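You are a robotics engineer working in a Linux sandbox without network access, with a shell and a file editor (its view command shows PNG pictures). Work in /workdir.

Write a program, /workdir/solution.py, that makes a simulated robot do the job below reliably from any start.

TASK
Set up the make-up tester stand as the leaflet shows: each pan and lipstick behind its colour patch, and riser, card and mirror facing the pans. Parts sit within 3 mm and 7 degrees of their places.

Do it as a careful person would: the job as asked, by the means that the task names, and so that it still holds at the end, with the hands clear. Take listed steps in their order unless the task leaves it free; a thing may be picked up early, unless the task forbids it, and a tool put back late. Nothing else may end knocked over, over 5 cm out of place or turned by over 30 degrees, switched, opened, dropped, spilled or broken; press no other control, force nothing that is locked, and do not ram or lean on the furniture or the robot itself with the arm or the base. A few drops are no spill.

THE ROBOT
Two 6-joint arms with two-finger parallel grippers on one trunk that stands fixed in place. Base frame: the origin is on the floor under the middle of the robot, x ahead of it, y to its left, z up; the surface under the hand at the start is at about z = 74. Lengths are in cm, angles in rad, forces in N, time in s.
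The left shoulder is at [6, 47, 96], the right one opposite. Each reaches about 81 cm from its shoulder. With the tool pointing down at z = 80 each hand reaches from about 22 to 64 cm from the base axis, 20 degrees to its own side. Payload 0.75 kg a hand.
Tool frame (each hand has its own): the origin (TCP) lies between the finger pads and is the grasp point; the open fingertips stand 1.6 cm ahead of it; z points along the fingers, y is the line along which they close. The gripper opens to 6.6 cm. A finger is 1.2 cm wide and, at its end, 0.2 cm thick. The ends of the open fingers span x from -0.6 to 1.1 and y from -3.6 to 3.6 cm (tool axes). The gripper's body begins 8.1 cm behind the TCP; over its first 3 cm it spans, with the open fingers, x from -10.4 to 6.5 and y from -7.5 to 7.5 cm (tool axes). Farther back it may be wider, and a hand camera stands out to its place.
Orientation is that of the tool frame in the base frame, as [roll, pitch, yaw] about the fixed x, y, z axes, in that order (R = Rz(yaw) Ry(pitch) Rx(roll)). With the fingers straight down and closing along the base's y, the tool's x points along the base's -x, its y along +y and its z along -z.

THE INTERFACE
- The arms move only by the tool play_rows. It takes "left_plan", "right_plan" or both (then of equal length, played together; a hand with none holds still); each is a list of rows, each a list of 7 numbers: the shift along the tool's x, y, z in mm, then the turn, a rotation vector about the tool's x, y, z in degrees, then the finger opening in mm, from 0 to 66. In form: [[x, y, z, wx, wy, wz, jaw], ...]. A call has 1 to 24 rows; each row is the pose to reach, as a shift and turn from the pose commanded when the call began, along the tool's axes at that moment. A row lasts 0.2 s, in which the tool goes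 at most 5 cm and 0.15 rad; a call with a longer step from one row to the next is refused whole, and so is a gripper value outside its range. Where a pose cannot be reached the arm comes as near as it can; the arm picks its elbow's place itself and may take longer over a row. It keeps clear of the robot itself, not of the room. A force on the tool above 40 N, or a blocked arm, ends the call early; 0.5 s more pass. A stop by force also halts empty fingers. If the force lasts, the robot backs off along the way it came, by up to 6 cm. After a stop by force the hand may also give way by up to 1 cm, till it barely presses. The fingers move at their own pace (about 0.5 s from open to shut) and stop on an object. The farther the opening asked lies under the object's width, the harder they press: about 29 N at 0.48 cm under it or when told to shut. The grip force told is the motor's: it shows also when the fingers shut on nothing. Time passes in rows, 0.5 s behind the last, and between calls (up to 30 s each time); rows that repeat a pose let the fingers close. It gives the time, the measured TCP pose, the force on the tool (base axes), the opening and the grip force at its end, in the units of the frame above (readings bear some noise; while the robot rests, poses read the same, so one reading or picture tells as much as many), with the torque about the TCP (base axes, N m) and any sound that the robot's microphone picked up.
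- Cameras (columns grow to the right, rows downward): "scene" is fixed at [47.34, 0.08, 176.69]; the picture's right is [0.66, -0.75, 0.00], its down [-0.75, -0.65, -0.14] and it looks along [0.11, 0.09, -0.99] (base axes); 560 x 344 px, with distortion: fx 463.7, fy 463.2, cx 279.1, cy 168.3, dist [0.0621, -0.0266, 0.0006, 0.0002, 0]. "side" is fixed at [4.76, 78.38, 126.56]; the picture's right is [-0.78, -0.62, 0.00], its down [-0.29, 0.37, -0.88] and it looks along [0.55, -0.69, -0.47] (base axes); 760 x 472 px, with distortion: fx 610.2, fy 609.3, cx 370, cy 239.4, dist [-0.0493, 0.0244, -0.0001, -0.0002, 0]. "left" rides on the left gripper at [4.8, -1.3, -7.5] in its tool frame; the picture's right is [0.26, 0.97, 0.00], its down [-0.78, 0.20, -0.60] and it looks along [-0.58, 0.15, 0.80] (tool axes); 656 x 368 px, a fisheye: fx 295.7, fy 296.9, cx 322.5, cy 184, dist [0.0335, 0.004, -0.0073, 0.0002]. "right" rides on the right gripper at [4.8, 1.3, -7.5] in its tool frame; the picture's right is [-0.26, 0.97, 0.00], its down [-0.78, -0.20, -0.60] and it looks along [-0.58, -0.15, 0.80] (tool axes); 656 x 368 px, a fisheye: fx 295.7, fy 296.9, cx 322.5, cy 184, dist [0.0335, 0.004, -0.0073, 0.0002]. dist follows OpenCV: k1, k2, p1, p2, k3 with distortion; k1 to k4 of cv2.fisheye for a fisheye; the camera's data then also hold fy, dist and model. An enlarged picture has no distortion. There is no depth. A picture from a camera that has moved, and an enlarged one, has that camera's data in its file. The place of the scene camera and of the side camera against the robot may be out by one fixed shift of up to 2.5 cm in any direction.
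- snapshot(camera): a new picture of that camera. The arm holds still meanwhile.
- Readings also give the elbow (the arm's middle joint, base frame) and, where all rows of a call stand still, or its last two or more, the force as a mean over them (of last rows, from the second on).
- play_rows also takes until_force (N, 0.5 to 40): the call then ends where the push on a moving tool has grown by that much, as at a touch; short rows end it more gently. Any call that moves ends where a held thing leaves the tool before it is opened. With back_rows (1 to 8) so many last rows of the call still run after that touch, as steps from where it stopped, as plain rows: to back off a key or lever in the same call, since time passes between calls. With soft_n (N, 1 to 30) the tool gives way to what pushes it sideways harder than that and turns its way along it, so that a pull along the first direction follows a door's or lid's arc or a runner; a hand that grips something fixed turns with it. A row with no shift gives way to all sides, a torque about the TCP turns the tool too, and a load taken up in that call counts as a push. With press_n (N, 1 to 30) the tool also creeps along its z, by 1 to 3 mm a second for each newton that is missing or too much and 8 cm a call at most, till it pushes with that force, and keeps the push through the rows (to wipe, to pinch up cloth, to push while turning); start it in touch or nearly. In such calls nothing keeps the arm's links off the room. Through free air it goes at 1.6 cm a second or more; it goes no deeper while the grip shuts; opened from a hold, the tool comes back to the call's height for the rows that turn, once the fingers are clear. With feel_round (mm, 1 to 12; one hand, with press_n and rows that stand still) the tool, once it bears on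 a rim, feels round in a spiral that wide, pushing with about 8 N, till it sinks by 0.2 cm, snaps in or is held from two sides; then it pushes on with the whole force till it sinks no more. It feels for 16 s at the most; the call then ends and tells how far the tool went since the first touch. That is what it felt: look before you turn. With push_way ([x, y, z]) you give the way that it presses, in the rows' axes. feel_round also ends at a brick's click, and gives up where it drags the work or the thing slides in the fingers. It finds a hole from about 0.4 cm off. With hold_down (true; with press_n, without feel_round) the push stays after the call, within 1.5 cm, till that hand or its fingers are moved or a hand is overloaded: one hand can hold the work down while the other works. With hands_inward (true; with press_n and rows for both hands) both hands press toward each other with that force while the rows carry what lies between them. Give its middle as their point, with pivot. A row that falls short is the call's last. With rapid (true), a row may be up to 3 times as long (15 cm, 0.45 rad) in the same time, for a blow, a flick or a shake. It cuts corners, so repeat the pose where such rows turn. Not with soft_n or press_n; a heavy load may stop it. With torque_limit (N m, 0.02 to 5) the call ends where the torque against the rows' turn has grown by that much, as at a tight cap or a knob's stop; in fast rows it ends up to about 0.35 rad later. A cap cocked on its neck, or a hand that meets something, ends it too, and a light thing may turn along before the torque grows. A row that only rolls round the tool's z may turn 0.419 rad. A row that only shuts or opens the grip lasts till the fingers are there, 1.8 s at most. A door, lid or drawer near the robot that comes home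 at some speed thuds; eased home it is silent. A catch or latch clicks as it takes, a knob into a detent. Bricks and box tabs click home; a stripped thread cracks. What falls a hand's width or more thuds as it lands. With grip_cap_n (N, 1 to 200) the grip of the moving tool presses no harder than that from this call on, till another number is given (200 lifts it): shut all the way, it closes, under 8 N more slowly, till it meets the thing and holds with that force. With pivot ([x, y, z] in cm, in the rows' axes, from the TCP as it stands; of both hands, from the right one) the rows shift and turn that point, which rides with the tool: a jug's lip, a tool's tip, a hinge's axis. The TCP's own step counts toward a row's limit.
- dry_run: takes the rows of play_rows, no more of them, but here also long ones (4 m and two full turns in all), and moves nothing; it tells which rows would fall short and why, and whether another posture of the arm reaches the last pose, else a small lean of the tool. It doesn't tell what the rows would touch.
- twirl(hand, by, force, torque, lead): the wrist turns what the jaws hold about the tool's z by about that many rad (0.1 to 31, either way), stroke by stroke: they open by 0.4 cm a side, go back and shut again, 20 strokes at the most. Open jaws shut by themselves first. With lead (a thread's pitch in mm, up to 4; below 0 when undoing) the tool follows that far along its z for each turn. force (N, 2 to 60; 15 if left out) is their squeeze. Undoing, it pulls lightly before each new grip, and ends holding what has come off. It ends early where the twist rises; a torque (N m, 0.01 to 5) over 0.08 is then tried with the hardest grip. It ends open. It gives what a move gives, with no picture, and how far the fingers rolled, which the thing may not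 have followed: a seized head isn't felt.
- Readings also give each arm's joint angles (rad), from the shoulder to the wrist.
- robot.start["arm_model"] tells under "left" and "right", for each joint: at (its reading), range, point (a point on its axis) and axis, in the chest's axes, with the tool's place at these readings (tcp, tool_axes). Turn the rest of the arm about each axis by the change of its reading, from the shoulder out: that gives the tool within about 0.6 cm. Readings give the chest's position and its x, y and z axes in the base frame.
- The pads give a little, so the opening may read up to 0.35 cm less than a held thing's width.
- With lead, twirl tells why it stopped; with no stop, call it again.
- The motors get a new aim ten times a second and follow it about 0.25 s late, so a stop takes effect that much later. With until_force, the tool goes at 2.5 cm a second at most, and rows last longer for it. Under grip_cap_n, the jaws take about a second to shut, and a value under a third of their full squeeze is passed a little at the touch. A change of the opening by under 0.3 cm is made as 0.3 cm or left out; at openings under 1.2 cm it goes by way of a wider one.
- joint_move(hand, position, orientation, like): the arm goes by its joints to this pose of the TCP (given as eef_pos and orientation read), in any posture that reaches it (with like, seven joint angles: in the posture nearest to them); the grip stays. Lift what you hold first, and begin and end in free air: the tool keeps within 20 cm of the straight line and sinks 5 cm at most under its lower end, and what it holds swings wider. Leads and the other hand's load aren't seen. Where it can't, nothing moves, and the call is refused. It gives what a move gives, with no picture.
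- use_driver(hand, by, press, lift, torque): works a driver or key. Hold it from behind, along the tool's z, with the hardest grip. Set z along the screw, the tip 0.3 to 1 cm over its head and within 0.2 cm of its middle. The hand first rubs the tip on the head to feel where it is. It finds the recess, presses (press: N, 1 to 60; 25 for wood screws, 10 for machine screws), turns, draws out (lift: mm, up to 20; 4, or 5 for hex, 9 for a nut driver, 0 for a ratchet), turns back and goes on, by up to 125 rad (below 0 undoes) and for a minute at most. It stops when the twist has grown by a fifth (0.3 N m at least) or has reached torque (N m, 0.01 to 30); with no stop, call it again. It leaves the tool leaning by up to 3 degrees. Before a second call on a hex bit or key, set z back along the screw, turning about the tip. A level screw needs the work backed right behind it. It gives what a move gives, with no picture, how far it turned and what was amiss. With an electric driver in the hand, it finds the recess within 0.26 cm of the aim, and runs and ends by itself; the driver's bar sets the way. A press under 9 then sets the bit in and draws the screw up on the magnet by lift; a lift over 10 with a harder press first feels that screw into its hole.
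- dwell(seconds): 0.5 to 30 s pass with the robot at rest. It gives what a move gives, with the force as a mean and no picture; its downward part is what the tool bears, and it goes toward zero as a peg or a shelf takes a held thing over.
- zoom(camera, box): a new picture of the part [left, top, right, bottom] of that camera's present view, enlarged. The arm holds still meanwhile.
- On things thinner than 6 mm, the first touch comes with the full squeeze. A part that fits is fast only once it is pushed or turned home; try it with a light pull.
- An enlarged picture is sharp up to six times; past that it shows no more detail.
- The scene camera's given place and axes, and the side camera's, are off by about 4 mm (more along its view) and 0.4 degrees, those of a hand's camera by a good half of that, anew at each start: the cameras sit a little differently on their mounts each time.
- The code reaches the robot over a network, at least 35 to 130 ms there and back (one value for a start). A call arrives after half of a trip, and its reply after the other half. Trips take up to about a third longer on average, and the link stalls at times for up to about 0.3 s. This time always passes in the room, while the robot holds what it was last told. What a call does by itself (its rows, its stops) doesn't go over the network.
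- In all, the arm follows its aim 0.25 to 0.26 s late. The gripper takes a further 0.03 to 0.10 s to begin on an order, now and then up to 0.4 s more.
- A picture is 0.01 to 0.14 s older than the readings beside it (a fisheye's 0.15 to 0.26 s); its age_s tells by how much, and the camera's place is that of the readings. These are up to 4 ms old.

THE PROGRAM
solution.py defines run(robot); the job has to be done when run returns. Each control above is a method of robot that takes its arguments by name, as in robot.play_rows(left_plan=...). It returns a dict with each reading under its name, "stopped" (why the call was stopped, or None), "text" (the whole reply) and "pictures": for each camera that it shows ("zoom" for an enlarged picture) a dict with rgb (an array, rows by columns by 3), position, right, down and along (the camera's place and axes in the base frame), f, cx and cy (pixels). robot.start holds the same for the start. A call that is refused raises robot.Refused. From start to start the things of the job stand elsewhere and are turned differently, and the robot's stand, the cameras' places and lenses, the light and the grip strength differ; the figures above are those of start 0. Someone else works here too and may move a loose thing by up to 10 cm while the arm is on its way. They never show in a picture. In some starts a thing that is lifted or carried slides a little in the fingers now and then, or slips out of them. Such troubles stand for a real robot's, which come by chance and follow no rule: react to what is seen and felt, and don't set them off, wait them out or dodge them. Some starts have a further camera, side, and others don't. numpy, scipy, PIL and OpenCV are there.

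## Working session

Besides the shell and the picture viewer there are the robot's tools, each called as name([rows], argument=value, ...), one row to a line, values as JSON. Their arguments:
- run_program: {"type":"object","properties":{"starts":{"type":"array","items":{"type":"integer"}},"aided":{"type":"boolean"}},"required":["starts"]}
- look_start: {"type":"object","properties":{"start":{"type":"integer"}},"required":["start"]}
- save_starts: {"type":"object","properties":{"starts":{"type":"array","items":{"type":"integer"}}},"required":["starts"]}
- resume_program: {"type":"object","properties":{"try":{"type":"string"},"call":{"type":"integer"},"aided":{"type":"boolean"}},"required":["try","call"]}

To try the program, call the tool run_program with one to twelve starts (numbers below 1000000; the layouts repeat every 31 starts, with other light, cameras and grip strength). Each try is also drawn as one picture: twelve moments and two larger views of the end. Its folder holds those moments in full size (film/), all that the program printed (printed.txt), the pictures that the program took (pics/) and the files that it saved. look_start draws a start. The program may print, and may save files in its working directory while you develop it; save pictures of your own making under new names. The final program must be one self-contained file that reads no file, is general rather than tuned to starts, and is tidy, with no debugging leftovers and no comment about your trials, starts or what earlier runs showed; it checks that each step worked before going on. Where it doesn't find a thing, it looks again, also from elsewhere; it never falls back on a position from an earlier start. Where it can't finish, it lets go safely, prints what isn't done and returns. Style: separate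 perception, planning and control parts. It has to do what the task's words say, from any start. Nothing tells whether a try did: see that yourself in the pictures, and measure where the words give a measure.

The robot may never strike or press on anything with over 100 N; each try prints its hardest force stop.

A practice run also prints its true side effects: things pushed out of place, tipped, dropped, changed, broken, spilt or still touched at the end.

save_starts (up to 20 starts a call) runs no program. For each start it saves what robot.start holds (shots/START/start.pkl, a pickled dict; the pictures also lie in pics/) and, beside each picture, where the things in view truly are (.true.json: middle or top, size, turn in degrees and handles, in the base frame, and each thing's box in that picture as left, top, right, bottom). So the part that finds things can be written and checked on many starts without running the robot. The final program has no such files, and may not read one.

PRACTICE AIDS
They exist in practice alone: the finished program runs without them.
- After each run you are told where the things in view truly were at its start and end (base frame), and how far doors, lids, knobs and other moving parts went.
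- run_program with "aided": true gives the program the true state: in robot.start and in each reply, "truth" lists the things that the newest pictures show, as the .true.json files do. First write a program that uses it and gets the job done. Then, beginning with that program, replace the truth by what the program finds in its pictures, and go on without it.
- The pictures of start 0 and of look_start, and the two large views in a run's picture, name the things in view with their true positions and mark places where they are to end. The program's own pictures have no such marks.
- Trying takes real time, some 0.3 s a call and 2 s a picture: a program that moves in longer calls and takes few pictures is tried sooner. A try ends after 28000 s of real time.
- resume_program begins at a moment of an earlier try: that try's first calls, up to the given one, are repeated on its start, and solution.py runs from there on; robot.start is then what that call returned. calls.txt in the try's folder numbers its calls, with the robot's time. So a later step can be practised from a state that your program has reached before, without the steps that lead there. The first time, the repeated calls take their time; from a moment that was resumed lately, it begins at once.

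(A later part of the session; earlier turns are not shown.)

```bash
cd /workdir && cat src/p30*.py src/p35*.py
```

```text
# ---------------------------------------------------------------------------
# Perception: pictures, and fitting known shapes to their edges
# ---------------------------------------------------------------------------

NEAR, FAR = (14, 8, 4, 3), (24, 14, 8, 4, 3)  # how many pixels off an edge is sought, round by round
PALETTE = np.array([rgb for rgb, _, _ in COLOURS.values()], np.float32)
SHADES = np.array([shades for _, *shades in COLOURS.values()], np.float32)
GLOSSY = np.isin(list(COLOURS), [colour for _, row in PAN_ROWS for colour in row] + list(LIPSTICK_ROW))
CREASELESS = np.isin(list(COLOURS), ['black', 'brass'])
PALE = np.isin(list(COLOURS), ['white', 'shade'])
PALE_WORTH = 0.3  # the edges of pale things are faint and easily taken for one another


def colour_misfit(pixels, colour, glint=0.0):
    """How unlike each pixel is to any shade of the colour with this index, whitened by glint; about 1 at the limit."""
    rgb, shades = (1 - glint) * PALETTE[colour] + glint, np.maximum(SHADES[colour], 0.5 * bool(glint))
    shade = np.clip((pixels * rgb).sum(-1) / (rgb * rgb).sum(-1), shades[..., 0], shades[..., 1])
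    return length(pixels - shade[..., None] * rgb) / (0.025 + 0.07 * length(pixels))


def likeness(pixels, colour):
    return 1 / (1 + (colour_misfit(pixels, colour) / 1.3) ** 4)


def balance(rgb):
    """The gains that give the table its known colour or, if too little of it shows, make white things white."""
    pixels = cv2.blur(rgb.astype(np.float32), (5, 5))[::3, ::3].reshape(-1, 3)
    red, green, blue = pixels.T
    table = (green > 1.22 * red) & (blue > 1.17 * red) & (green > 35) & (np.abs(green - blue) < 0.16 * green)
    if table.mean() < 0.04:
        return 1 / np.maximum(np.median(pixels[pixels.min(1) >= np.percentile(pixels.min(1), 70)], axis=0), 1)
    lit = pixels[table & (green >= np.percentile(green[table], 30))]
    return PALETTE[COLOUR_INDEX['table']] / np.median(lit, axis=0)


def camera_pose(picture):
    axes = np.column_stack([picture['right'], picture['down'], picture['along']])
    return rigid(Rotation.from_matrix(axes).as_matrix(), picture['position'])


def box_around(picture, points):
    """The part of a camera's plain picture that holds the points, which are given in the camera's axes."""
    slant = np.arctan2(length(points[:, :2]), points[:, 2])
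    radius = slant if picture.get('model') == 'fisheye' else np.tan(slant)
    pixels = unit(points[:, :2]) * radius[:, None] * picture['f'] + (picture['cx'], picture['cy'])
    size = np.array(picture['rgb'].shape[1::-1])
    return [*np.clip(pixels.min(0), 0, size - 40).astype(int).tolist(), *np.clip(pixels.max(0), 40, size).astype(int).tolist()]


class View:
    """An enlarged picture, free of distortion; pose leads from the camera's axes to the world's."""

    def __init__(self, picture):
        self.pose = camera_pose(picture)
        self.focal, self.centre = picture['f'], np.array([picture['cx'], picture['cy']])
        self.size = np.array(picture['rgb'].shape[1::-1])
        self.image = cv2.GaussianBlur((picture['rgb'] * balance(picture['rgb'])).astype(np.float32), (0, 0), 1.0)
        self.maps, self.mapped = np.zeros((len(COLOURS), *(self.size[::-1] + 1) // 2 + 2), np.float32), set()

    def lens(self, points):
        """Pixels of points given in the camera's axes."""
        return points[..., :2] / np.maximum(points[..., 2:], 1e-3) * self.focal + self.centre

    def pixels(self, points):
        return self.lens(carry(inverse(self.pose), points))

    def shows(self, pixels, margin=3):
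        return ((pixels >= margin) & (pixels < self.size - margin)).all(-1)

    def resolves(self, points, size):
        """Whether a thing of this radius at each of the points is near enough to be told from others."""
        return self.focal / length(points - self.pose[:3, 3]) > (5.4 if size < 10 else 2)

    def sample(self, pixels):
        """The colours at an array of pixels."""
        flat = pixels.reshape(-1, 2).astype(np.float32)
        padded = np.resize(flat, (len(flat) // 1024 + 1, 1024, 2)) if len(flat) else np.zeros((1, 1, 2), np.float32)
        values = cv2.remap(self.image, padded, None, cv2.INTER_LINEAR, borderMode=cv2.BORDER_REPLICATE)
        return values.reshape(-1, 3)[:len(flat)].reshape(*pixels.shape[:-1], 3)

    def has(self, points, colour):
        """How well the picture has the colour with this index at each of the points, from 0 to 1."""
        for one in set(np.flatnonzero(np.bincount(np.ravel(colour) % len(COLOURS)))) - self.mapped:
            self.maps[one, 1:-1, 1:-1] = likeness(self.image[::2, ::2], one)
            self.mapped.add(one)
        cells = np.clip(self.pixels(points) / 2 + 1.5, 0, np.array(self.maps.shape[:0:-1]) - 1).astype(int)
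        return self.maps[colour, cells[..., 1], cells[..., 0]]


def cast(origin, rays, bodies):
    """Depth and colour of what each ray meets among bodies, which lists (shape, pose)."""
    depth, colour = np.full(len(rays), np.inf), np.full(len(rays), -1)
    for shape, pose in bodies:
        hit, its_colour = shape.first_hit(carry(inverse(pose), origin), rays @ pose[:3, :3])
        nearer = hit < depth
        depth[nearer], colour[nearer] = hit[nearer], its_colour[nearer]
    return depth, colour


@dataclass
class Outline:
    """The points of a shape's edges that a view should show, in the shape's own axes."""
    points: np.ndarray
    outward: np.ndarray
    ways: np.ndarray
    inner: np.ndarray
    outer: np.ndarray


def visible_outline(view, shape, pose, others):
    """The shape's silhouette, the borders of its marks, and the creases between its lit tops and its darker sides."""
    eye = carry(inverse(pose), view.pose[:3, 3])
    sight = unit(shape.edge_points - eye)
    first, second = (sight * shape.first).sum(1), (sight * shape.second).sum(1)
    printed, rise = shape.outer >= 0, (shape.first - shape.second) @ pose[2, :3]
    crease = ~printed & (np.maximum(first, second) < -0.2) & (np.abs(rise) > 0.8) & ~CREASELESS[shape.inner]
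    away = np.where(crease[:, None], np.sign(rise)[:, None] * (shape.second - shape.first),
                    shape.second + ~printed[:, None] * shape.first)
    chosen = np.where(printed, first < -0.15, crease | (first * second < 0))
    chosen &= view.shows(view.pixels(carry(pose, shape.edge_points)))
    chosen &= np.abs((sight * shape.edge_ways).sum(1)) < 0.95
    points, ways, sight = shape.edge_points[chosen], shape.edge_ways[chosen], sight[chosen]
    outward = unit(np.cross(ways, sight))
    outward *= np.sign((outward * away[chosen]).sum(1))[:, None]
    reach = length(points - eye)
    rays = [unit(sight + side * outward * 1.5 / view.focal) @ pose[:3, :3].T for side in (0, 1, -1)]
    depth, colour = cast(view.pose[:3, 3], np.vstack(rays), [(shape, pose), *others])
    depth, colour = depth.reshape(3, -1), colour.reshape(3, -1)
    inner, outer = np.where(colour[2] < 0, shape.inner[chosen], colour[2]), colour[1]
    keep = (depth[0] > reach - 0.06) & (depth[1:] > reach * (1 - 10 / view.focal) - 0.3).all(0)
    keep &= crease[chosen] | (inner != outer)
    return Outline(points[keep], outward[keep], ways[keep], inner[keep], outer[keep])


def find_edges(view, outline, pose, search):
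    """Looks across the outline for the step from its inner to its outer colour.

    Gives the pixels found, the normals there and a weight from 0 to 1 for each.
    """
    start, ahead, beside = (view.pixels(carry(pose, outline.points + 0.01 * step))
                            for step in (0, outline.ways, outline.outward))
    way = unit(ahead - start)
    normal = way[:, ::-1] * (1, -1)
    normal *= np.sign((normal * (beside - start)).sum(1))[:, None]
    steps = np.arange(-search - 4, search + 5)
    line = start[:, None] + steps[:, None] * normal[:, None]
    profile = np.mean([view.sample(line + side * way[:, None]) for side in (-1.5, 0, 1.5)], axis=0)
    inside = (profile[:, :-8] + profile[:, 1:-7] + profile[:, 2:-6]) / 3
    outside = (profile[:, 8:] + profile[:, 7:-1] + profile[:, 6:-2]) / 3
    step = outside - inside
    slope = ((profile[:, 5:-3] - profile[:, 3:-5]) * unit(step)).sum(-1)
    inner, outer = outline.inner[:, None], outline.outer[:, None]
    fits_inner, fits_outer = colour_misfit(inside, inner), colour_misfit(outside, outer)
    glinting = 0.6 + np.minimum(colour_misfit(inside, inner, 0.45), colour_misfit(inside, inner, 0.85))
    fits_inner = np.where(GLOSSY[inner] & ~PALE[outer], np.minimum(fits_inner, glinting), fits_inner)
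    contrast = length(step) / (0.1 + 0.1 * length(inside + outside))
    sameness = np.where(inner == outer, 15 * (length(outside) / (length(inside) + 0.01) - 0.82),
                        3 * (fits_inner - colour_misfit(outside, inner)) + 1.5)
    score = (np.minimum(contrast, 1) / (1 + (fits_inner / 1.6) ** 4) / (1 + np.exp(np.clip(sameness, -30, 30)))
             * np.where(outer >= 0, 0.35 + 0.65 / (1 + (fits_outer / 1.6) ** 4), 0.6))
    peak = np.zeros_like(slope, bool)
    peak[:, 1:-1] = (slope[:, 1:-1] >= slope[:, :-2]) & (slope[:, 1:-1] > slope[:, 2:])
    score *= peak * view.shows(line[:, 4:-4])
    best = np.argmax(score * np.exp(-0.5 * (steps[4:-4] / search) ** 2), axis=1).clip(1, 2 * search - 1)
    rows = np.arange(len(best))
    before, at, after = (slope[rows, best + side] for side in (-1, 0, 1))
    fraction = np.clip(0.5 * (before - after) / np.minimum(before - 2 * at + after, -1e-6), -0.5, 0.5)
    return start + (steps[4:-4][best] + fraction)[:, None] * normal, normal, score[rows, best]


def filling(view, shape, pose, others):
    """The share of a shape that the view should show, and how well the picture has its colours there."""
    points, eye = carry(pose, shape.fillers), view.pose[:3, 3]
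    rays = unit(points - eye)
    depth, colour = cast(eye, rays, [(shape, pose)])
    seen = view.shows(view.pixels(points)) & (cast(eye, rays, others)[0] > depth)
    plain = seen & (colour != COLOUR_INDEX['glass'])
    return seen.mean(), view.has(points[plain], colour[plain]).sum() / max(plain.sum(), 1)


def print_match(view, shape, pose, others):
    """How much more the shape's marks look like print than like their ground, from -1 to 1; 0 if none shows."""
    eye, votes = view.pose[:3, 3], []
    for mark in shape.marks:
        points = carry(pose, 0.5 * mark.points + 0.5 * mark.points.mean(0))
        rays = unit(points - eye)
        seen = (rays @ pose[:3, :3] @ mark.normal < -0.25) & (cast(eye, rays, others)[0] > length(points - eye))
        votes += list(seen * (view.has(points, COLOUR_INDEX[mark.colour]) - view.has(points, COLOUR_INDEX[mark.ground])))
    return np.mean(votes)


def spread(x=0.0, y=0.0, z=0.0, rx=0.0, ry=0.0, rz=0.0):
    """How far a pose may be off: columns of shifts (cm) and turns (given in degrees)."""
    sizes = np.r_[x, y, z, np.radians([rx, ry, rz])]
    return np.diag(sizes)[:, sizes > 0]


def moved_spread(columns, frame):
    """A spread given in the axes of frame, in the axes in which frame itself is given."""
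    (x, y, z), turn = frame[:3, 3], frame[:3, :3] @ columns[3:]
    return np.vstack([frame[:3, :3] @ columns[:3] + np.array([(0, -z, y), (z, 0, -x), (-y, x, 0)]) @ turn, turn])


@dataclass(eq=False)
class Fit:
    """A shape's pose, free within spread (its own axes) on the fit that carries it, and how well the pictures bear it out.

    Of the seen points of its outline, share lie on a matching edge. Of its body, shown should be in
    the pictures; fill tells how well the colour matches there.
    """
    shape: Shape
    pose: np.ndarray
    spread: np.ndarray = field(default_factory=spread)
    carrier: 'Fit' = None
    seen: int = 0
    share: float = 0.0
    shown: float = 0.0
    fill: float = 0.0

    @property
    def in_view(self):
        return self.shown > 0.55 or self.shown > 0.3 and self.seen > 250

    @property
    def convincing(self):
        return self.seen >= 40 and self.share > 0.56 and self.fill > 0.55

    @property
    def gone(self):
        return self.seen >= 40 and self.share < 0.3 and self.share + self.fill < 0.5

    @property
    def good(self):
        return self.seen >= 20 and self.fill > 0.25 and self.share > min(0.45, 0.68 - 0.45 * self.fill)


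def pooled(fits):
    """The first of the fits, judged by how well the pictures bear out all of them."""
    seen, share, shown, fill, area = np.array([(fit.seen, fit.share, fit.shown, fit.fill, fit.shape.areas.sum()) for fit in fits]).T
    return replace(fits[0], seen=seen.sum(), share=np.average(share, weights=seen + 1e-6),
                   shown=np.average(shown, weights=area), fill=np.average(fill, weights=shown * area + 1e-6))


def fit_shapes(views, fits, others=(), riders=(), camera_spread=None, searches=(10, 6, 3, 3)):
    """Moves the shapes, and the first view's camera within camera_spread (its own axes), onto the pictures' edges.

    others are bodies that stand in the world, riders are bodies given in that camera's axes.
    Gives how far the camera went along the columns of camera_spread, and the covariance of that.
    """
    def around(fit):
        return [*others, *((shape, views[0].pose @ pose) for shape, pose in riders),
                *((other.shape, other.pose) for other in fits if other is not fit)]

    def ground(fit):
        return fit.carrier.pose if fit.carrier else np.eye(4)

    camera_spread = spread() if camera_spread is None else camera_spread
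    bounds = np.cumsum([camera_spread.shape[1], *(fit.spread.shape[1] for fit in fits)])
    camera_slot, slots = slice(bounds[0]), {fit: slice(*pair) for fit, *pair in zip(fits, bounds, bounds[1:])}
    camera, origins, state = views[0].pose, [inverse(ground(fit)) @ fit.pose for fit in fits], np.zeros(bounds[-1])
    for search in searches:
        found = []
        for view, fit in itertools.product(views, fits):
            outline = visible_outline(view, fit.shape, fit.pose, around(fit))
            found.append((view, fit, outline, *find_edges(view, outline, fit.pose, search)))
        for tolerance in np.geomspace(0.8 * search, max(0.3 * search, 0.8), 4):
            information, pull, matches = np.eye(len(state)), -state, {fit: [] for fit in fits}
            for view, fit, outline, pixels, normal, weight in found:
                seen = carry(inverse(view.pose) @ fit.pose, outline.points)
                miss = ((pixels - view.lens(seen)) * normal).sum(1)
                slope = np.column_stack([normal, -(normal * seen[:, :2]).sum(1) / seen[:, 2]]) * view.focal / seen[:, 2:]
                slope, jacobian, link = np.hstack([slope, np.cross(seen, slope)]), np.zeros((len(seen), len(state))), fit
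                if view is views[0]:
                    jacobian[:, camera_slot] = -slope @ camera_spread
                while link:
                    jacobian[:, slots[link]] = slope @ moved_spread(link.spread, inverse(view.pose) @ link.pose)
                    link = link.carrier
                telling = np.where(PALE[outline.inner], PALE_WORTH, 1)
                trust = weight * telling ** (2 * (search > 6)) / (1 + (miss / tolerance) ** 2) ** 2 / (1.2 * tolerance) ** 2
                information += jacobian.T @ (trust[:, None] * jacobian)
                pull += jacobian.T @ (trust * miss)
                matches[fit].extend(zip(telling * (weight > 0.2) * (np.abs(miss) < 1.6), telling))
            state += np.linalg.solve(information, pull)
            views[0].pose = camera @ twist(camera_spread @ state[camera_slot])
            for fit, origin in zip(fits, origins):
                fit.pose = ground(fit) @ origin @ twist(fit.spread @ state[slots[fit]])
    for fit, matched in matches.items():
        shown, fill = np.transpose([filling(view, fit.shape, fit.pose, around(fit)) for view in views])
        fit.seen, fit.share = len(matched), np.divide(*np.sum([(0, 1e-6), *matched], axis=0))
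        fit.shown, fit.fill = shown.max(), np.average(fill, weights=shown + 1e-6)
    return state[camera_slot], np.linalg.inv(information)[camera_slot, camera_slot]


WORK_AREA = np.array([(x, y, z) for x in (24, 84) for y in (-36, 60) for z in (TABLE_Z, TABLE_Z + 8)])


def ring_round(footprint, count=32):
    """Points on the table a little way round a footprint, and the outward direction at each."""
    rim = ConvexHull(np.vstack([footprint + step for step in circle(0.7, 8)]))
    rim = rim.points[np.r_[rim.vertices, rim.vertices[0]]]
    along = np.r_[0, np.cumsum(length(np.diff(rim, axis=0)))]
    ring = np.column_stack([np.interp(np.linspace(0, along[-1], count + 1), along, column) for column in (*rim.T, 0 * along)])
    return (ring[1:] + ring[:-1]) / 2, np.cross(unit(np.diff(ring, axis=0)), (0, 0, 1))


def promise(view, shape, pose, ring, others):
    """How well the picture has a shape's colours, and table at the points ring, where nothing hides them."""
    (shown, fill), eye = filling(view, shape, pose, others), view.pose[:3, 3]
    free = view.shows(view.pixels(ring)) & (cast(eye, unit(ring - eye), [(shape, pose), *others])[0] > length(ring - eye))
    return (shown > 0.25) * fill * (view.has(ring[free], COLOUR_INDEX['table']).sum() + 0.7) / (free.sum() + 1)


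def guesses(view, shape, rest, yaws, others):
    """The poses on the table, in the attitude rest, at which the picture best shows the shape's colours with table around."""
    rest = shifted(*-carry(rest, shape.solids[0].points.mean(0))[:2]) @ rest
    footprint, fillers, eye = carry(rest, shape.solids[0].points), carry(rest, shape.fillers[:40]), view.pose[:3, 3]
    size, (ring, outward) = length(footprint[:, :2]).max(), ring_round(footprint[:, :2])
    frames = [turned('z', yaw) for yaw in yaws]
    sides = np.column_stack([circle(0.7, 8), np.full(8, 0.7)])
    colours = np.array([cast(80 * side, unit(fillers - 80 * side), [(shape, rest)])[1] for side in sides])
    commonest = np.array([[np.bincount(row).argmax()] for row in colours])

    step = 0.5 if size < 3 else 1.0
    grid = np.mgrid[WORK_AREA[0, 0]:WORK_AREA[-1, 0]:step, WORK_AREA[0, 1]:WORK_AREA[-1, 1]:step].reshape(2, -1).T
    places = np.column_stack([grid, np.full(len(grid), TABLE_Z)])
    places = places[view.resolves(places, size)]
    chief = np.flatnonzero(np.bincount(colours.ravel()) > 0.1 * colours.size)
    likely = np.zeros(len(places), bool)
    for height in np.percentile(fillers[:, 2], (40,) if size < 3 else (15, 50, 90)):
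        points = places + (0, 0, height)
        coloured = np.flatnonzero(np.max([view.has(points, colour) for colour in chief], axis=0) > 0.4)
        likely[coloured] |= cast(eye, unit(points[coloured] - eye), others)[0] > length(points[coloured] - eye)
    places, scores, poses = places[likely], [], []
    edges = np.random.default_rng(0).choice(np.flatnonzero(shape.outer < 0), 100)
    first, second = (normals[edges] @ rest[:3, :3].T for normals in (shape.first, shape.second))
    halo = carry(rest, shape.edge_points[edges]) + 0.5 * (first + second)
    for frame in frames:
        toward = unit(eye - places) @ frame[:3, :3]
        side = np.argmax(toward @ sides.T, axis=1)
        facing, rim = toward @ outward.T > -0.1, (toward @ first.T) * (toward @ second.T) < 0
        bare = view.has(places[:, None] + carry(frame, ring), COLOUR_INDEX['table'])
        spill = view.has(places[:, None] + carry(frame, halo), commonest[side])
        scores.append(view.has(places[:, None] + carry(frame, fillers), colours[side]).mean(1) ** 2
                      * (0.3 + (bare * facing).sum(1) / facing.sum(1)) * (1 - (spill * rim).sum(1) / (rim.sum(1) + 1)) ** 2)
    scores = np.array(scores)
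    while len(poses) < 8 + size ** 2 and scores.max(initial=0) > 0.04:
        turn, place = np.unravel_index(np.argmax(scores), scores.shape)
        frame = shifted(*places[place]) @ frames[turn]
        poses.append((scores[turn, place] * promise(view, shape, frame @ rest, carry(frame, ring), others) ** 2, frame @ rest))
        alike = np.abs(wrapped(yaws - yaws[turn])) < (95 if size < 3 else 25)
        scores[np.ix_(alike, length(places - places[place]) < 1.2 + 0.08 * size)] = 0
    poses.sort(key=lambda entry: -entry[0])
    return [pose for score, pose in poses[:int(5 + size ** 2 / 20)] if score > 0.0005]


def stands_free(view, fit, others):
    """Whether the picture shows the bare table round the foot of a fitted shape."""
    outline = visible_outline(view, fit.shape, fit.pose, others)
    points = carry(fit.pose, outline.points + 0.6 * outline.outward)
    low = (points[:, 2] < TABLE_Z + 3.2) & (outline.outer == COLOUR_INDEX['table'])
    return view.has(points[low], COLOUR_INDEX['table']).sum() > 0.6 * low.sum()


def merit(fit):
    return fit.fill * (fit.share - 0.35) * fit.seen ** 0.3


def search(view, scene, thing, riders=(), camera_spread=None):
    """The best fit of a thing, with all that sits in it, anywhere on the table that the view shows; or None.

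    With camera_spread the view's pose is refined along with it.
    """
    def tried(pose):
        fit, view.pose = Fit(shape, pose, moved_spread(spread(1.5, 1.5, rz=15), rigid(pose[:3, :3].T))), start
        fit_shapes([view], [fit], [TABLE, *bodies], riders, camera_spread, searches)
        return fit, view.pose

    def refined(fit, camera):
        """Once more from there, with play for all that sits in the thing."""
        view.pose, fits = camera, {thing: Fit(thing.shape, fit.pose, fit.spread)}
        for one in scene.load(thing):
            fits[one] = Fit(one.shape, fits[one.parent].pose @ one.offset, one.spread, fits[one.parent])
        fit_shapes([view], list(fits.values()), [TABLE, *bodies], riders, camera_spread, searches[-4:])
        whole = not any(one.gone for one in fits.values())
        return replace(pooled(list(fits.values())), shape=shape) if whole else fit, view.pose

    def by_merit(entries):
        return sorted(entries, key=lambda entry: -merit(entry[0]))

    shape, bodies, start = scene.assembly(thing), scene.bodies([thing, *scene.load(thing)]), view.pose
    hiding, searches = [*bodies, *((rider, start @ pose) for rider, pose in riders)], (12, 7, 4, 3) if shape.radius < 5 else FAR
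    found = [] if thing.pose is None else [refined(*tried(thing.pose))]
    if not (found and found[0][0].share > 0.7):
        found = by_merit([*found, *(tried(pose) for pose in guesses(view, shape, np.eye(4), thing.yaws, hiding))])
    if found and shape.radius > 7 and 0.3 < found[0][0].share < 0.8:
        found = by_merit([*found, *(tried(found[0][0].pose @ shifted(x=slide * shape.radius))
                                    for slide in (-0.45, -0.3, -0.15, 0.15, 0.3, 0.45))])
    if shape.radius > 5:
        found[:2] = [refined(*entry) if entry[0].share > 0.25 else entry for entry in found[:2]]
    for fit, view.pose in by_merit(found):
        if fit.convincing and fit.in_view and (thing is scene.base or stands_free(view, fit, [TABLE, *hiding])
                                               and all(gap_between(shape, fit.pose, *body) > -0.4 for body in bodies)):
            return fit
    view.pose = start
    return None


def search_all(view, scene, riders=()):
    """Notes every missing thing that the view shows: the larger first, and among equals the most convincing."""
    for size in sorted({round(thing.shape.radius) for thing in scene.missing}, reverse=True):
        fits = {thing: fit for thing in scene.missing
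                if round(thing.shape.radius) == size and (fit := search(view, scene, thing, riders))}
        for thing in sorted(fits, key=lambda thing: -merit(fits[thing])):
            clashes = any(gap_between(thing.shape, fits[thing].pose, *body) < -0.4 for body in scene.bodies())
            fit = search(view, scene, thing, riders) if clashes else fits[thing]
            if fit:
                scene.settle(thing, fit.pose)
```

```bash
cd /workdir && cat src/p38*.py src/p40*.py src/p45*.py src/p60*.py
```

```text
def mount_from_fingers(picture, told_tool, opening):
    """The pose of a hand's camera in the axes of its fingers, from their outline in its picture."""
    view = View(picture)
    view.pose = inverse(told_tool) @ view.pose
    fit_shapes([view], [Fit(finger_shape(opening), np.eye(4))], camera_spread=spread(0.2, 0.2, 0.3, 0.2, 0.2, 0.2),
               searches=(16, 10, 6, 3, 3))
    return view.pose


def riders_of(arm):
    """The arm's hand and load in the axes of its camera."""
    to_camera = inverse(arm.pose @ arm.mount)
    return [(shape, to_camera @ pose) for shape, pose in arm.bodies()]


def camera_play(arm):
    return moved_spread(arm.calibration.spread(), inverse(arm.mount))


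def in_sight(view, thing):
    points = carry(inverse(view.pose) @ thing.pose, thing.shape.fillers)
    return (view.shows(view.lens(points)) & (points[:, 2] > 1)).any()


def anchor(view, arm, scene):
    """Finds the base in the arm's view, however far off the arm's readings are, and calibrates the arm on it."""
    base = scene.base
    fit = search(view, scene, base, riders_of(arm), camera_play(arm))
    if fit is None:
        return False
    if base.pose is None:
        scene.settle(base, fit.pose)
    if abs(wrapped(yaw_of(fit.pose) - yaw_of(base.pose))) > 90:
        base.put(base.pose @ turned('z', 180))
    arm.calibration.learn_pose(base.pose @ inverse(fit.pose) @ view.pose @ inverse(arm.mount))
    view.pose = arm.pose @ arm.mount
    return True


def bears_on_base(fits, scene):
    return scene.base in fits and fits[scene.base].seen > 150


def locked(fits, scene):
    """Whether the base, with all that sits in it, shows where the fits have it."""
    return scene.base in fits and pooled([fit for thing, fit in fits.items() if thing.root is scene.base]).share > 0.48


def align(view, arm, scene, others=(), searches=NEAR):
    """Brings the arm's calibration and all standing things in its view up to date; gives the fit of each."""
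    fits = {}
    for thing in scene.standing():
        if any(in_sight(view, one) for one in (thing, *scene.load(thing))):
            fits[thing] = Fit(thing.shape, thing.expected, thing.spread, fits.get(thing.parent))
    steps, covariance = fit_shapes([view], list(fits.values()), [TABLE, *others], riders_of(arm), camera_play(arm), searches)
    found = view.pose
    if any(fit.good for fit in fits.values()) and (not bears_on_base(fits, scene) or locked(fits, scene)):
        arm.calibration.learn(steps, covariance, found @ inverse(arm.mount))
    view.pose = arm.pose @ arm.mount
    for thing, fit in fits.items():
        if thing is not scene.base and any(fits[one].good for one in (thing, *scene.load(thing)) if one in fits):
            thing.put(thing.parent.pose @ inverse(fit.carrier.pose) @ fit.pose if thing.parent
                      else levelled(view.pose @ inverse(found) @ fit.pose, fit.pose), thing.parent)
            thing.doubt = min(thing.doubt, 0.3)
    for thing, fit in fits.items():
        if thing.parent is None and thing is not scene.base and fit.in_view and view.resolves(fit.pose[:3, 3], thing.shape.radius):
            whole = pooled([fits[one] for one in (thing, *scene.load(thing)) if one in fits])
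            thing.confirmed |= fit.convincing or whole.convincing
            if fit.gone and not whole.good or not thing.confirmed:
                thing.lose()
    return fits


def check_fronts(view, scene, things, others):
    """Gathers evidence on which way the things face that look alike from both sides but for their print."""
    for thing in things:
        if thing.shape.marks and thing in scene.standing() and not thing.done:
            around = [*scene.bodies([thing]), *others]
            thing.front_evidence += (print_match(view, thing.shape, thing.pose, around)
                                     - print_match(view, thing.shape, thing.pose @ turned('z', 180), around))
            if thing.front_evidence < -0.2:
                thing.offset, thing.front_evidence = thing.offset @ turned('z', 180), -thing.front_evidence


def fit_part(views, part, play, others):
    """Finds a part that may be off by play, given in its own axes, in views whose poses are known.

    Where it does not show there, it is sought farther off.
    """
    fits, searches = [], (40, 22, 12, 6, 3, 3)[part.shape.radius < 8:]
    for step in (np.zeros(6), *(sign * 3.5 * column for column in play.T for sign in (1, -1))):
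        fits.append(Fit(part.shape, part.pose @ twist(step), play))
        fit_shapes(views, fits[-1:], [TABLE, *others], searches=searches)
        if fits[-1].share > max(0.42, 0.85 - 0.5 * fits[-1].fill):
            break
    fit = max(fits, key=lambda one: merit(one) + 0.1 * (one is fits[0]))
    if fit.good:
        part.put(fit.pose, part.parent)
    return fit


def play_in_fingers(part):
    """How far a held part may have slid since it was last seen, in its own axes."""
    return moved_spread(spread(0.2, 0.04, 0.2, 0.7, 3, 0.7), inverse(part.offset) @ shifted(*FINGERTIP))


# ---------------------------------------------------------------------------
# Kinematics
# ---------------------------------------------------------------------------

JOINTS = [0, 1, 3, 4, 5, 6]


def about_y(angle):
    cos, sin = math.cos(angle), math.sin(angle)
    return np.array([[cos, 0, sin], [0, 1, 0], [-sin, 0, cos]])


def about_z(angle):
    cos, sin = math.cos(angle), math.sin(angle)
    return np.array([[cos, -sin, 0], [sin, cos, 0], [0, 0, 1]])


class Chain:
    """An arm's links. Its joints are waist, shoulder, elbow, forearm roll, wrist bend and wrist roll."""

    def __init__(self, model, chest):
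        at = np.array(model['at'])[JOINTS]
        _, self.shoulder, elbow, _, wrist, _ = np.array(model['point'])[JOINTS] + chest
        self.side = np.sign(model['axis'][0][2])
        ahead, _, up = about_z(self.side * at[0]).T @ (elbow - self.shoulder)
        self.upper, self.crook = math.hypot(ahead, up), math.atan2(ahead, up) - at[1]
        self.forearm, self.hand = length(wrist - elbow), length(np.add(model['tcp'], chest) - wrist)
        self.limits = np.array(model['range'])[JOINTS] + np.outer((0.1, 0.04, 0.1, 0.1, 0.1, 0.1), (1, -1))
        self.limits[2, 0], self.limits[4, 0] = self.crook + 0.3, 0.15

    def frames(self, joints):
        """The poses of the forearm, at the wrist, and of the tool."""
        waist = about_z(self.side * joints[0])
        forearm = waist @ about_y(joints[1] + joints[2]) @ about_z(self.side * joints[3])
        tool = forearm @ about_y(joints[4]) @ about_z(self.side * joints[5])
        wrist = self.shoulder + self.upper * waist @ about_y(joints[1] + self.crook)[:, 2] + self.forearm * forearm[:, 2]
        return rigid(forearm, wrist), rigid(tool, wrist + self.hand * tool[:, 2])

    def tool(self, joints):
        return self.frames(joints)[1]

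    def jacobian(self, joints):
        """The tool's shift and turn, in its own axes, for a step of each joint."""
        back = inverse(self.tool(joints))
        return np.column_stack([six_of(back @ self.tool(joints + 1e-5 * step)) / 1e-5 for step in np.eye(6)])

    def solve(self, pose):
        """The joints that bring the tool to pose, or as near to it as the stretched arm comes."""
        x, y, z = pose[:3, 3] - self.hand * pose[:3, 2] - self.shoulder
        heading = math.atan2(y, x)
        cos = (x * x + y * y + z * z - self.upper ** 2 - self.forearm ** 2) / (2 * self.upper * self.forearm)
        bend = math.acos(min(max(cos, -1), 1))
        lean = math.atan2(math.hypot(x, y), z) - math.atan2(self.forearm * math.sin(bend),
                                                            self.upper + self.forearm * math.cos(bend))
        wrist = (about_z(heading) @ about_y(lean + bend)).T @ pose[:3, :3]
        return np.array([self.side * heading, lean - self.crook, bend + self.crook,
                         self.side * math.atan2(wrist[1, 2], wrist[0, 2]), math.acos(min(max(wrist[2, 2], -1), 1)),
                         self.side * math.atan2(wrist[2, 1], -wrist[2, 0])])

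    def room(self, joints):
        """How far the joints keep within their limits, in rad; below 0 outside them."""
        return min((joints - self.limits[:, 0]).min(), (self.limits[:, 1] - joints).min())

    def travel(self, start, end):
        """About how far the fastest point of the hand goes between two postures."""
        step = six_of(inverse(self.tool(start)) @ self.tool(end))
        return max(length(step[:3]) + 12 * length(step[3:]), 12 * np.abs(end - start).max())


class Calibration:
    """Where the tool truly is at given joint readings, as learnt from the hand's pictures.

    The state holds an offset for each joint, a shift of the whole arm, and a rest that holds near one posture only.
    """
    LASTING = np.r_[0.02, 0.012, 0.012, 0.045, 0.045, 0.045, 1.8, 1.8, 1.0]
    PASSING = np.repeat([0.13, 0.005], 3)

    def __init__(self, chain, joints):
        self.chain, self.posture = chain, joints
        self.state, self.covariance = np.zeros(15), np.diag(np.r_[self.LASTING, self.PASSING] ** 2)

    def frames(self, joints):
        forearm, tool = self.chain.frames(joints + self.state[:6])
        shift = shifted(*self.state[6:9])
        return shift @ forearm, shift @ tool @ twist(self.state[9:])

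    def solve(self, pose):
        return self.chain.solve(shifted(*-self.state[6:9]) @ pose @ inverse(twist(self.state[9:]))) - self.state[:6]

    def move_to(self, joints):
        """Forgets as much of the rest as no longer holds at these joints."""
        keep = 0.95 * math.exp(-length(joints - self.posture))
        fading = np.r_[np.ones(9), np.full(6, keep)]
        self.posture, self.state = joints, self.state * fading
        self.covariance *= np.outer(fading, fading)
        self.covariance[9:, 9:] += (1 - keep ** 2) * np.diag(self.PASSING ** 2)

    def distrust(self):
        self.covariance = self.covariance + np.diag(np.r_[0.3 * self.LASTING, 2 * self.PASSING] ** 2)

    def spread(self):
        """How far the tool may be off, in its own axes."""
        shift = np.vstack([self.frames(self.posture)[1][:3, :3].T, np.zeros((3, 3))])
        slopes = np.hstack([self.chain.jacobian(self.posture + self.state[:6]), shift, np.eye(6)])
        return slopes @ np.linalg.cholesky(self.covariance)

    def learn(self, steps, covariance, tool):
        """Takes in a fit that went by steps along the columns of spread() and found the tool there."""
        root = np.linalg.cholesky(self.covariance)
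        self.state, self.covariance = self.state + root @ steps, root @ covariance @ root.T
        self.state[9:] = 0
        self.state[9:] = six_of(inverse(self.frames(self.posture)[1]) @ tool)

    def learn_pose(self, tool):
        """Takes in a rough measurement of the tool's pose."""
        sizes = np.repeat([0.3, 0.01], 3)
        slopes, miss = self.spread() / sizes[:, None], six_of(inverse(self.frames(self.posture)[1]) @ tool) / sizes
        covariance = np.linalg.inv(slopes.T @ slopes + np.eye(15))
        self.learn(covariance @ slopes.T @ miss, covariance, tool)


class DeadBand:
    """How far the aim of each soft joint has to lead it: by a sag, and by a slack toward the way it goes."""
    SLACK = np.array([0.0022, 0.020, 0.0063, 0.0028, 0.0032, 0.0027])
    WANDER = np.array([0.0025, 0.008, 0.005, 0.004, 0.004, 0.004])
    TREMOR = np.repeat([0.04, 0.0022], 3)

    def __init__(self, chain):
        self.chain, self.sag, self.slack = chain, np.zeros(6), self.SLACK.copy()
        self.covariance = np.diag(np.r_[2 * self.WANDER, 0.2 * self.SLACK] ** 2)

    def lead(self, joints, ways):
        """The farther the links reach out, the more their weight bears on the shoulder and the elbow."""
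        upper = self.chain.upper * math.sin(joints[1] + self.chain.crook)
        fore = self.chain.forearm * math.sin(joints[1] + joints[2])
        weight = np.array([0, 7 + 0.48 * upper + 0.28 * fore, 0.48 * fore - 6, 0, 0, 0]) / 1000
        return self.sag - weight + ways * self.slack * (1, 0.62 + 0.009 * (upper + fore), 1, 1, 1, 1)

    def blur(self, travel):
        """Sag and slack change with the posture."""
        self.covariance += min(travel, 1.5) * np.diag(np.r_[self.WANDER, 0.08 * self.SLACK] ** 2)

    def learn(self, joints, ways, shortfall):
        """Takes in by how much the joints missed their goal."""
        moved = ways != 0
        slopes = np.hstack([np.eye(6), np.diag(ways)])[moved]
        tremor = np.linalg.solve(self.chain.jacobian(joints), np.diag(self.TREMOR))[moved]
        noise = tremor @ tremor.T + np.diag((0.0005 + 0.05 * self.SLACK[moved]) ** 2)
        gain = self.covariance @ slopes.T @ np.linalg.inv(slopes @ self.covariance @ slopes.T + noise)
        change = gain @ shortfall[moved]
        self.covariance -= gain @ slopes @ self.covariance
        self.sag, self.slack = self.sag + change[:6], np.clip(self.slack + change[6:], 0.4 * self.SLACK, 2 * self.SLACK)


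# ---------------------------------------------------------------------------
# Control
# ---------------------------------------------------------------------------

WIDE_BOX = [100, 0, 550, 200]
STILL = 0.0005


class Trouble(Exception):
    """A step did not work out."""


def eased(count):
    share = np.arange(1, count + 1) / count
    return share - 0.6 * np.sin(2 * np.pi * share) / (2 * np.pi)


class Arm:
    """One arm with its hand and camera. aim is the posture whose pose was commanded last."""

    def __init__(self, robot, name):
        self.robot, self.name = robot, name
        self.chain = Chain(robot.start['arm_model'][name], robot.start['chest position'])
        self.read(robot.start)
        self.calibration, self.band = Calibration(self.chain, self.joints), DeadBand(self.chain)
        self.aim, self.ways, self.jaw = self.joints, np.zeros(6), WIDEST
        self.load = self.grasp = None
        self.mount = mount_from_fingers(self.zoom(WIDE_BOX), self.chain.tool(self.joints), round(self.width, 1))

    def read(self, reply):
        """Takes the joints from the readings, refined by the finer reading of the tool's place."""
        joints = np.array(reply[f'{self.name}_joint angles'])[JOINTS]
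        slope = self.chain.jacobian(joints)[:3]
        miss = carry(inverse(self.chain.tool(joints)), reply[f'{self.name}_eef_pos'])
        self.joints = joints + np.linalg.solve(slope.T @ slope + 400 * np.eye(6), slope.T @ miss)
        self.width = reply[f'{self.name}_gripper_width']

    @property
    def pose(self):
        return self.calibration.frames(self.joints)[1]

    def bodies(self, loaded=True):
        """The forearm, the hand and, if loaded, what it holds."""
        forearm, tool = self.calibration.frames(self.joints)
        fingers = finger_shape(round(self.grasp.width if self.load else self.width, 1))
        bodies = [(FOREARM, forearm), (palm_shape(self.chain.side), tool), (fingers, tool)]
        return [*bodies, (self.load.shape, self.load.pose)] if self.load and loaded else bodies

    def zoom(self, box):
        return self.robot.zoom(camera=self.name, box=box)['pictures']['zoom']

    def view(self, points=None):
        """A new view from the hand's camera: a wide one, or one of these points."""
        self.calibration.move_to(self.joints)
        camera = self.pose @ self.mount
        plain = self.robot.start['pictures'][self.name]
        view = View(self.zoom(WIDE_BOX if points is None else box_around(plain, carry(inverse(camera), points))))
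        view.pose = camera
        return view

    def play(self, aims, **options):
        """Commands these postures in turn."""
        postures, last = [], self.aim
        for aim in aims:
            step = six_of(inverse(self.chain.tool(last)) @ self.chain.tool(aim))
            postures += list(np.linspace(last, aim, int(max(length(step[:3]) / 4.3, length(step[3:]) / 0.13)) + 2)[1:])
            last = aim
        for first in range(0, len(postures), 24):
            batch, back = postures[first:first + 24], inverse(self.chain.tool(self.aim))
            steps = [six_of(back @ self.chain.tool(aim)) for aim in batch]
            rows = [np.r_[10 * step[:3], np.degrees(step[3:]), 10 * self.jaw].round(4).tolist() for step in steps]
            reply = self.robot.play_rows(**{f'{self.name}_plan': rows}, **options)
            self.read(reply)
            self.aim = batch[-1]
            if reply['stopped']:
                self.aim, self.ways = self.joints, np.zeros(6)
                self.band.blur(2)
            if self.load and self.jaw == 0 and self.width < 0.4 * self.grasp.width:
                part, self.load = self.load, None
                part.lose()
                raise Trouble(f'the {part.name} slipped out of the fingers')
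            if reply['stopped']:
                raise Trouble(f"the {self.name} arm was stopped: {reply['stopped']}")

    def follow(self, path, trust=2.5):
        """Leads the joints along a path of postures and tells whether the tool ended within trust of its goal.

        Such a miss is put down to the joints, and learnt from; a greater one means that the hand bears on something.
        """
        start, last, ways, aims = self.joints, self.joints, np.zeros(6), []
        for posture in path:
            moving = np.abs(posture - last) > STILL
            ways = np.where(moving, np.sign(posture - last), ways)
            if not aims and (ways != self.ways).any():
                aims.append(last + self.band.lead(last, 0.9 * ways))
            last = np.where(moving, posture, last)
            aims.append(last + self.band.lead(last, ways))
        self.ways = ways
        self.band.blur(length(last - start))
        self.play(aims + aims[-1:])
        free = length((self.chain.tool(last) - self.chain.tool(self.joints))[:3, 3]) < trust
        if free:
            self.band.learn(self.joints, ways, last - self.joints)
        return free

    def sweep(self, corners):
        """Goes through these postures at an even pace, starting and ending gently."""
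        corners = np.array([self.joints, *corners])
        marks = np.cumsum([0, *(self.chain.travel(*pair) + 1e-3 for pair in zip(corners, corners[1:]))])
        at = marks[-1] * eased(int(marks[-1] / 2.5) + 3)
        self.follow(np.column_stack([np.interp(at, marks, column) for column in corners.T]))

    def glide(self, poses, pace=1.2, trust=2.0):
        """Takes the tool through these poses in straight lines, by about pace a row."""
        path = []
        for start, end in zip([self.pose, *poses], poses):
            step = six_of(inverse(start) @ end)
            count = int((length(step[:3]) + 12 * length(step[3:])) / pace) + 2
            path += [self.calibration.solve(between(start, end, share)) for share in eased(count)]
        return self.follow(path, trust)

    def straight(self, pose, pace=1.2, trust=2.0):
        return self.glide([pose], pace, trust)

    def home_in(self, pose, within, tries=3, trust=2.0):
        """Takes the tool to pose and corrects till the readings have it within this distance, on the level."""
        for _ in range(tries):
            if not self.straight(pose, trust=trust):
                raise Trouble(f'the {self.name} hand met something')
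            if length((carry(self.pose, FINGERTIP) - carry(pose, FINGERTIP)) * (1, 1, 0.4)) < within:
                break

    def set_jaw(self, opening, **options):
        self.jaw = min(opening, WIDEST)
        self.play([self.aim] * 3, **options)

    def let_go(self, opening, back=STANDOFF):
        """Opens the fingers and draws them back."""
        self.load = None
        self.set_jaw(opening)
        self.straight(self.pose @ shifted(z=-back))
```

```bash
cd /workdir && cat tmp/full.py tmp/dev.py tmp/t6.py tmp/t5.py tmp/off.py; cat tmp/ed.py
```

```text
import sys; sys.path.insert(0,'/workdir/tmp')
from dev import *
import traceback
def run(robot):
    out=sys.stdout; sys.stdout=open('log.txt','w',buffering=1); t0=time.time()
    robot=Spy(robot); hook(robot)
    try: sol.run(robot)
    except Exception: traceback.print_exc(file=sys.stdout)
    sys.stdout.close(); sys.stdout=out
    L=open('log.txt').read().splitlines()
    print(f'{robot.n} calls {time.time()-t0:.0f}s cpu {time.process_time():.0f}',{k:round(v) for k,v in TIMES.items()},' | '.join([l.strip()[:90] for l in L if l.startswith('Trouble')][:8]+L[-1:]))
from dbg import *
import sol,time,os
NAMES={'base':'white tester base','riser':'black lipstick riser','big brush':'big blusher brush','slim brush':'slim eyeshadow brush'}
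def tname(n): return NAMES.get(n) or n.replace('rose','pink').replace(' pan',' eyeshadow pan').replace(' lipstick',' tester lipstick')
def short(n): return n.replace(' lipstick','L').replace(' pan','P')
TIMES={}
class Spy:
    def __init__(s,robot,n=0): s.r=robot; s.start=robot.start; s.Refused=robot.Refused; s.n=n
    def __getstate__(s): return {'n':s.n,'start':s.start}
    def __setstate__(s,d): s.__dict__.update(d)
    def __getattr__(s,k):
        if k.startswith('__') or k=='r': raise AttributeError(k)
        f=getattr(s.r,k)
        def g(**a):
            s.n+=1; t=time.time(); r=f(**a); TIMES[k]=TIMES.get(k,0)+time.time()-t; TIMES['n'+k]=TIMES.get('n'+k,0)+1
            if k=='zoom': s.pic=dict(r['pictures']['zoom'])
            elif r['stopped']: print('  STOPPED',s.n,r['stopped'],'|',repr(r['text'][-200:]))
            return r
        return g
def dump(name,obj):
    with open(name,'ab') as f: pickle.dump(obj,f)
def load(name):
    out=[]
    with open(name,'rb') as f:
        while True:
            try: out.append(pickle.load(f))
            except EOFError: return out
def hook(spy,save=True):
    old=sol.align; oldp=sol.fit_part; olds=sol.search_all; oldv=sol.View.__init__; oldi=sol.Job.install
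    def init(self,p):
        oldv(self,p); self.n=spy.n
        Image.fromarray(p['rgb']).save(f'r{spy.n:04d}.png',compress_level=1); dump('cams.pkl',(spy.n,{k:v for k,v in p.items() if k!='rgb'}))
    sol.View.__init__=init
    def show(view,bodies,others,tag):
        if save and tag=='s': Image.fromarray(overlay(view,bodies,[TABLE,*others])).save(f'o{view.n:04d}{tag}.jpg',quality=88)
    def align(view,arm,scene,others=(),*a,**k):
        before=arm.pose; t=time.time()
        fits=old(view,arm,scene,others,*a,**k)
        d=six_of(inverse(before)@arm.pose)
        print(f'  look {view.n} {arm.name[0]} {length(d[:3]):.2f}cm {np.degrees(length(d[3:])):.1f}d',' '.join(f"{short(t.name)}:{f.share:.1f}/{f.fill:.1f}/{f.seen}" for t,f in fits.items() if f.seen>=30 and (not f.good or t is scene.base)),f'{time.time()-t:.1f}s')
        dump('looks.pkl',dict(n=view.n,riders=[p for s,p in arm.bodies()],arm=arm.name,cam=view.pose,tool=arm.pose,width=arm.width,load=arm.load and (arm.load.name,arm.load.pose),fits={t.name:(f.pose,f.seen,f.share,f.fill) for t,f in fits.items()}))
        show(view,[(t.shape,f.pose) for t,f in fits.items()],[*arm.bodies(),*others],'')
        return fits
    def fit_part(views,part,play,others):
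        before=part.pose; f=oldp(views,part,play,others); d=six_of(inverse(before)@f.pose)
        print(f'  part {[v.n for v in views]} {f.share:.2f}/{f.fill:.2f}/{f.seen}',d[:3].round(2),np.degrees(d[3:]).round(1))
        dump('looks.pkl',dict(part=part.name,ns=[v.n for v in views],pose=f.pose,before=before))
        for v in views: show(v,[(part.shape,f.pose)],others,'p')
        return f
    def search_all(view,scene,riders=()):
        if not scene.missing: return
        t=time.time(); m=scene.missing; olds(view,scene,riders); new=[x for x in m if x.pose is not None]
        print('  found',view.n,' '.join(f'{short(x.name)}({x.pose[0,3]:.1f},{x.pose[1,3]:.1f},{yaw_of(x.pose):.0f})' for x in new),f'{time.time()-t:.1f}s')
        show(view,scene.bodies(),[(s,view.pose@p) for s,p in riders],'s')
    def install(job,part):
        if not part.done:
            print('==',part.name,'call',spy.n,flush=True); pickle.dump(job,open(f'job{spy.n}.pkl','wb'))
        return oldi(job,part)
    oldf=sol.Arm.follow
    def follow(arm,path,trust=2.5):
        rec=dict(n=spy.n+1,arm=arm.name,start=arm.joints,goal=np.array(path[-1]),before=arm.ways,free=trust>0,trust=trust,sag=arm.band.sag.copy(),rows=len(path),load=arm.load and arm.load.name,slack=arm.band.slack.copy())
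        ok=oldf(arm,path,trust); rec.update(aim=arm.aim,ok=ok,end=arm.joints,ways=arm.ways,state=arm.calibration.state.copy(),width=arm.width); dump('moves.pkl',rec); return ok
    sol.Arm.follow=follow
    sol.align=align; sol.fit_part=fit_part; sol.search_all=search_all; sol.Job.install=install
def resumed(robot,path):
    job=pickle.load(open(path,'rb')); spy=job.robot; spy.r=robot; spy.Refused=robot.Refused; hook(spy); return job
from t5 import *
import t5
np.set_printoptions(suppress=True,linewidth=150,precision=2)
job,sc,part=rejob(20,25,'rose lipstick'); t5.NM={id(t.shape):t.name for t in sc.things}
ob=Obstacles(room_bodies(sc,[part])); a=job.arms[0]; c=sc.by['card']; print(part.home.pose[:3,3],a.calibration.state[6:9])
for g in part.grasps[6:13]:
    for turn in part.turns:
        s=Stop(a,g,part.home.turned(turn),False,ob); Q=[a.calibration.solve(t) for t in s.tools]
        gp=min(gap_between(finger_shape(2.6),t,c.shape,c.seated.pose) for t in s.tools)
        if gp>-0.25: print(round(180-lean_of(g.pose)),round(yaw_of(turn)),[round(float(a.chain.room(q)),2) for q in Q],Q[0],round(gp,2))
from off import *
import collections
def rejob(run,st,name):
    "job pickled at the start of a part's install, with a fresh scene"
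    n=[int(l.split()[-1]) for l in open(f'/workdir/runs/{run:03d}_start{st}/log.txt') if l.startswith('== '+name)][0]
    job=jobat(run,st,n); sc=freshscene(run,st,n); sc.trodden={k.name:v for k,v in job.scene.trodden.items()}; job.scene=sc
    for a in job.arms: a.load=None; a.chain.limits=Chain(job.robot.start["arm_model"][a.name],job.robot.start["chest position"]).limits
    return job,sc,sc.by[name]
def why(stop):
    for tag,tool,op in zip(('in','up','back'),stop.tools,(stop.opening,stop.grasp.width,stop.opening)):
        f,t=stop.arm.calibration.frames(stop.arm.calibration.solve(tool))
        for nm,sh,p,least in (('fing',finger_shape(round(op,1)),t,.02),('palm',palm_shape(stop.arm.chain.side),t,.4),('fore',FOREARM,f,1)):
            for b in stop.obstacles.bodies:
                if gap_between(sh,p,*b)<least: return f"{tag}:{nm}:{NM.get(id(b[0]),'room')}"
    return 'ok'
if __name__=='__main__':
  for st,name in ((25,'rose lipstick'),(25,'mirror'),(47,'mirror')):
    job,sc,part=rejob(20,st,name); NM={id(t.shape):t.name for t in sc.things}; NM[id(WALL)]='wall'
    ob=Obstacles(room_bodies(sc,[part])); hands=[(a,g) for a in job.arms for g in part.grasps]
    print(st,name,part.pose[:3,3].round(1),round(yaw_of(part.pose)))
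    for tag,seat,pk in (('pick',part.seat,True),('place',part.home,False)):
        S=stops(hands,part,seat,pk,ob); print('  ',tag,dict(collections.Counter(s.arm.name[0]+':'+why(s) for v in S.values() for s in v)))
from dev import *
def views(d):
    "yield (n, View with final pose, riders world bodies, look record)"
    cams=dict(load(d+'/cams.pkl'))
    for r in load(d+'/looks.pkl'):
        if 'cam' not in r: continue
        p=dict(cams[r['n']]); p['rgb']=np.asarray(Image.open(f"{d}/r{r['n']:04d}.png"))
        v=sol.View(p); v.pose=r['cam']; v.n=r['n']
        side=-1 if r['arm']=='left' else 1
        yield r,v,[(palm_shape(side),r['riders'][1]),(finger_shape(round(r['width'],1)),r['riders'][2])]
def getview(run,st,n):
    for r,v,b in views(f'/workdir/runs/{run:03d}_start{st}'):
        if r['n']==n: return r,v,b
def crop(v,point,half,size=400,bodies=(),others=()):
    u=v.pixels(np.array(point,float)[None])[0]; s=size/(2*half)
    im=overlay(v,bodies,others,scale=s) if len(bodies) else cv2.resize(np.uint8(255*np.clip(v.image/1.25,0,1)**0.8),None,fx=s,fy=s,interpolation=cv2.INTER_CUBIC)
    im=np.pad(im,((size,size),(size,size),(0,0))); x,y=np.clip((u*s+size-size/2).astype(int),0,im.shape[0]-size)
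    return im[y:y+size,x:x+size]
def rawview(run,st,n):
    d=f'/workdir/runs/{run:03d}_start{st}'; p=dict(dict(load(d+'/cams.pkl'))[n]); p['rgb']=np.asarray(Image.open(f"{d}/r{n:04d}.png")); v=sol.View(p); v.n=n
    return v
def jobat(run,st,n):
    import glob
    fs=sorted(glob.glob(f'/workdir/runs/{run:03d}_start{st}/job*.pkl'),key=lambda f:int(f.split('job')[-1][:-4]))
    return pickle.load(open([f for f in fs if int(f.split('job')[-1][:-4])<=n][-1],'rb'))
def loud():
    old=sol.fit_shapes
    def f(views,fits,*a,**k):
        p=fits[0].pose; r=old(views,fits,*a,**k); x=fits[0]
        print(f'   try ({p[0,3]:.1f},{p[1,3]:.1f},{yaw_of(p):.0f}) -> ({x.pose[0,3]:.1f},{x.pose[1,3]:.1f},{yaw_of(x.pose):.0f}) seen {x.seen} share {x.share:.2f} shown {x.shown:.2f} fill {x.fill:.2f}'); return r
    sol.fit_shapes=f
def freshscene(run,st,n):
    "a Scene of the present code with the poses of the job saved before call n"
    old=jobat(run,st,n).scene; sc=Scene(); by={t.name:t for t in sc.things}
    for o in old.things:
        t=by[o.name]; t.offset=o.offset; t.parent=by[o.parent.name] if isinstance(o.parent,Thing) else None; t.confirmed=o.confirmed
        if getattr(o,'seated',None): t.seated=Seat(by[o.seated.host.name],o.seated.offset,o.seated.depth)
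    sc.by=by
    return sc
def ridersof(v,b): return [(s,inverse(v.pose)@p) for s,p in b]
def edgeplot(v,shape,pose,others,half=None,size=700):
    "outline points: green matched, red weak weight, yellow off"
    o=visible_outline(v,shape,pose,others); px,nm,w=find_edges(v,o,pose,3); u=v.pixels(carry(pose,o.points)); miss=np.abs(((px-u)*nm).sum(1))
    c=(u.min(0)+u.max(0))/2; half=half or (u.max(0)-u.min(0)).max()/2+12; s=size/(2*half)
    M=np.array([[s,0,size/2-s*c[0]],[0,s,size/2-s*c[1]]]); im=cv2.warpAffine(np.uint8(255*np.clip(v.image/1.25,0,1)**0.8),M,(size,size),flags=cv2.INTER_CUBIC)
    for p,ww,m in zip(u,w,miss): cv2.circle(im,tuple(int(x) for x in M@np.r_[p,1]),1,(0,255,0) if ww>.2 and m<1.6 else (255,0,0) if ww<=.2 else (255,255,0),-1)
    return im
def sub(f,a,b,n=1):
    f=f if '/' in f else __import__('glob').glob(f'/workdir/src/{f}*.py')[0]
    s=open(f).read(); assert s.count(a)>=1,(f,a); open(f,'w').write(s.replace(a,b) if n==0 else s.replace(a,b,n))
```

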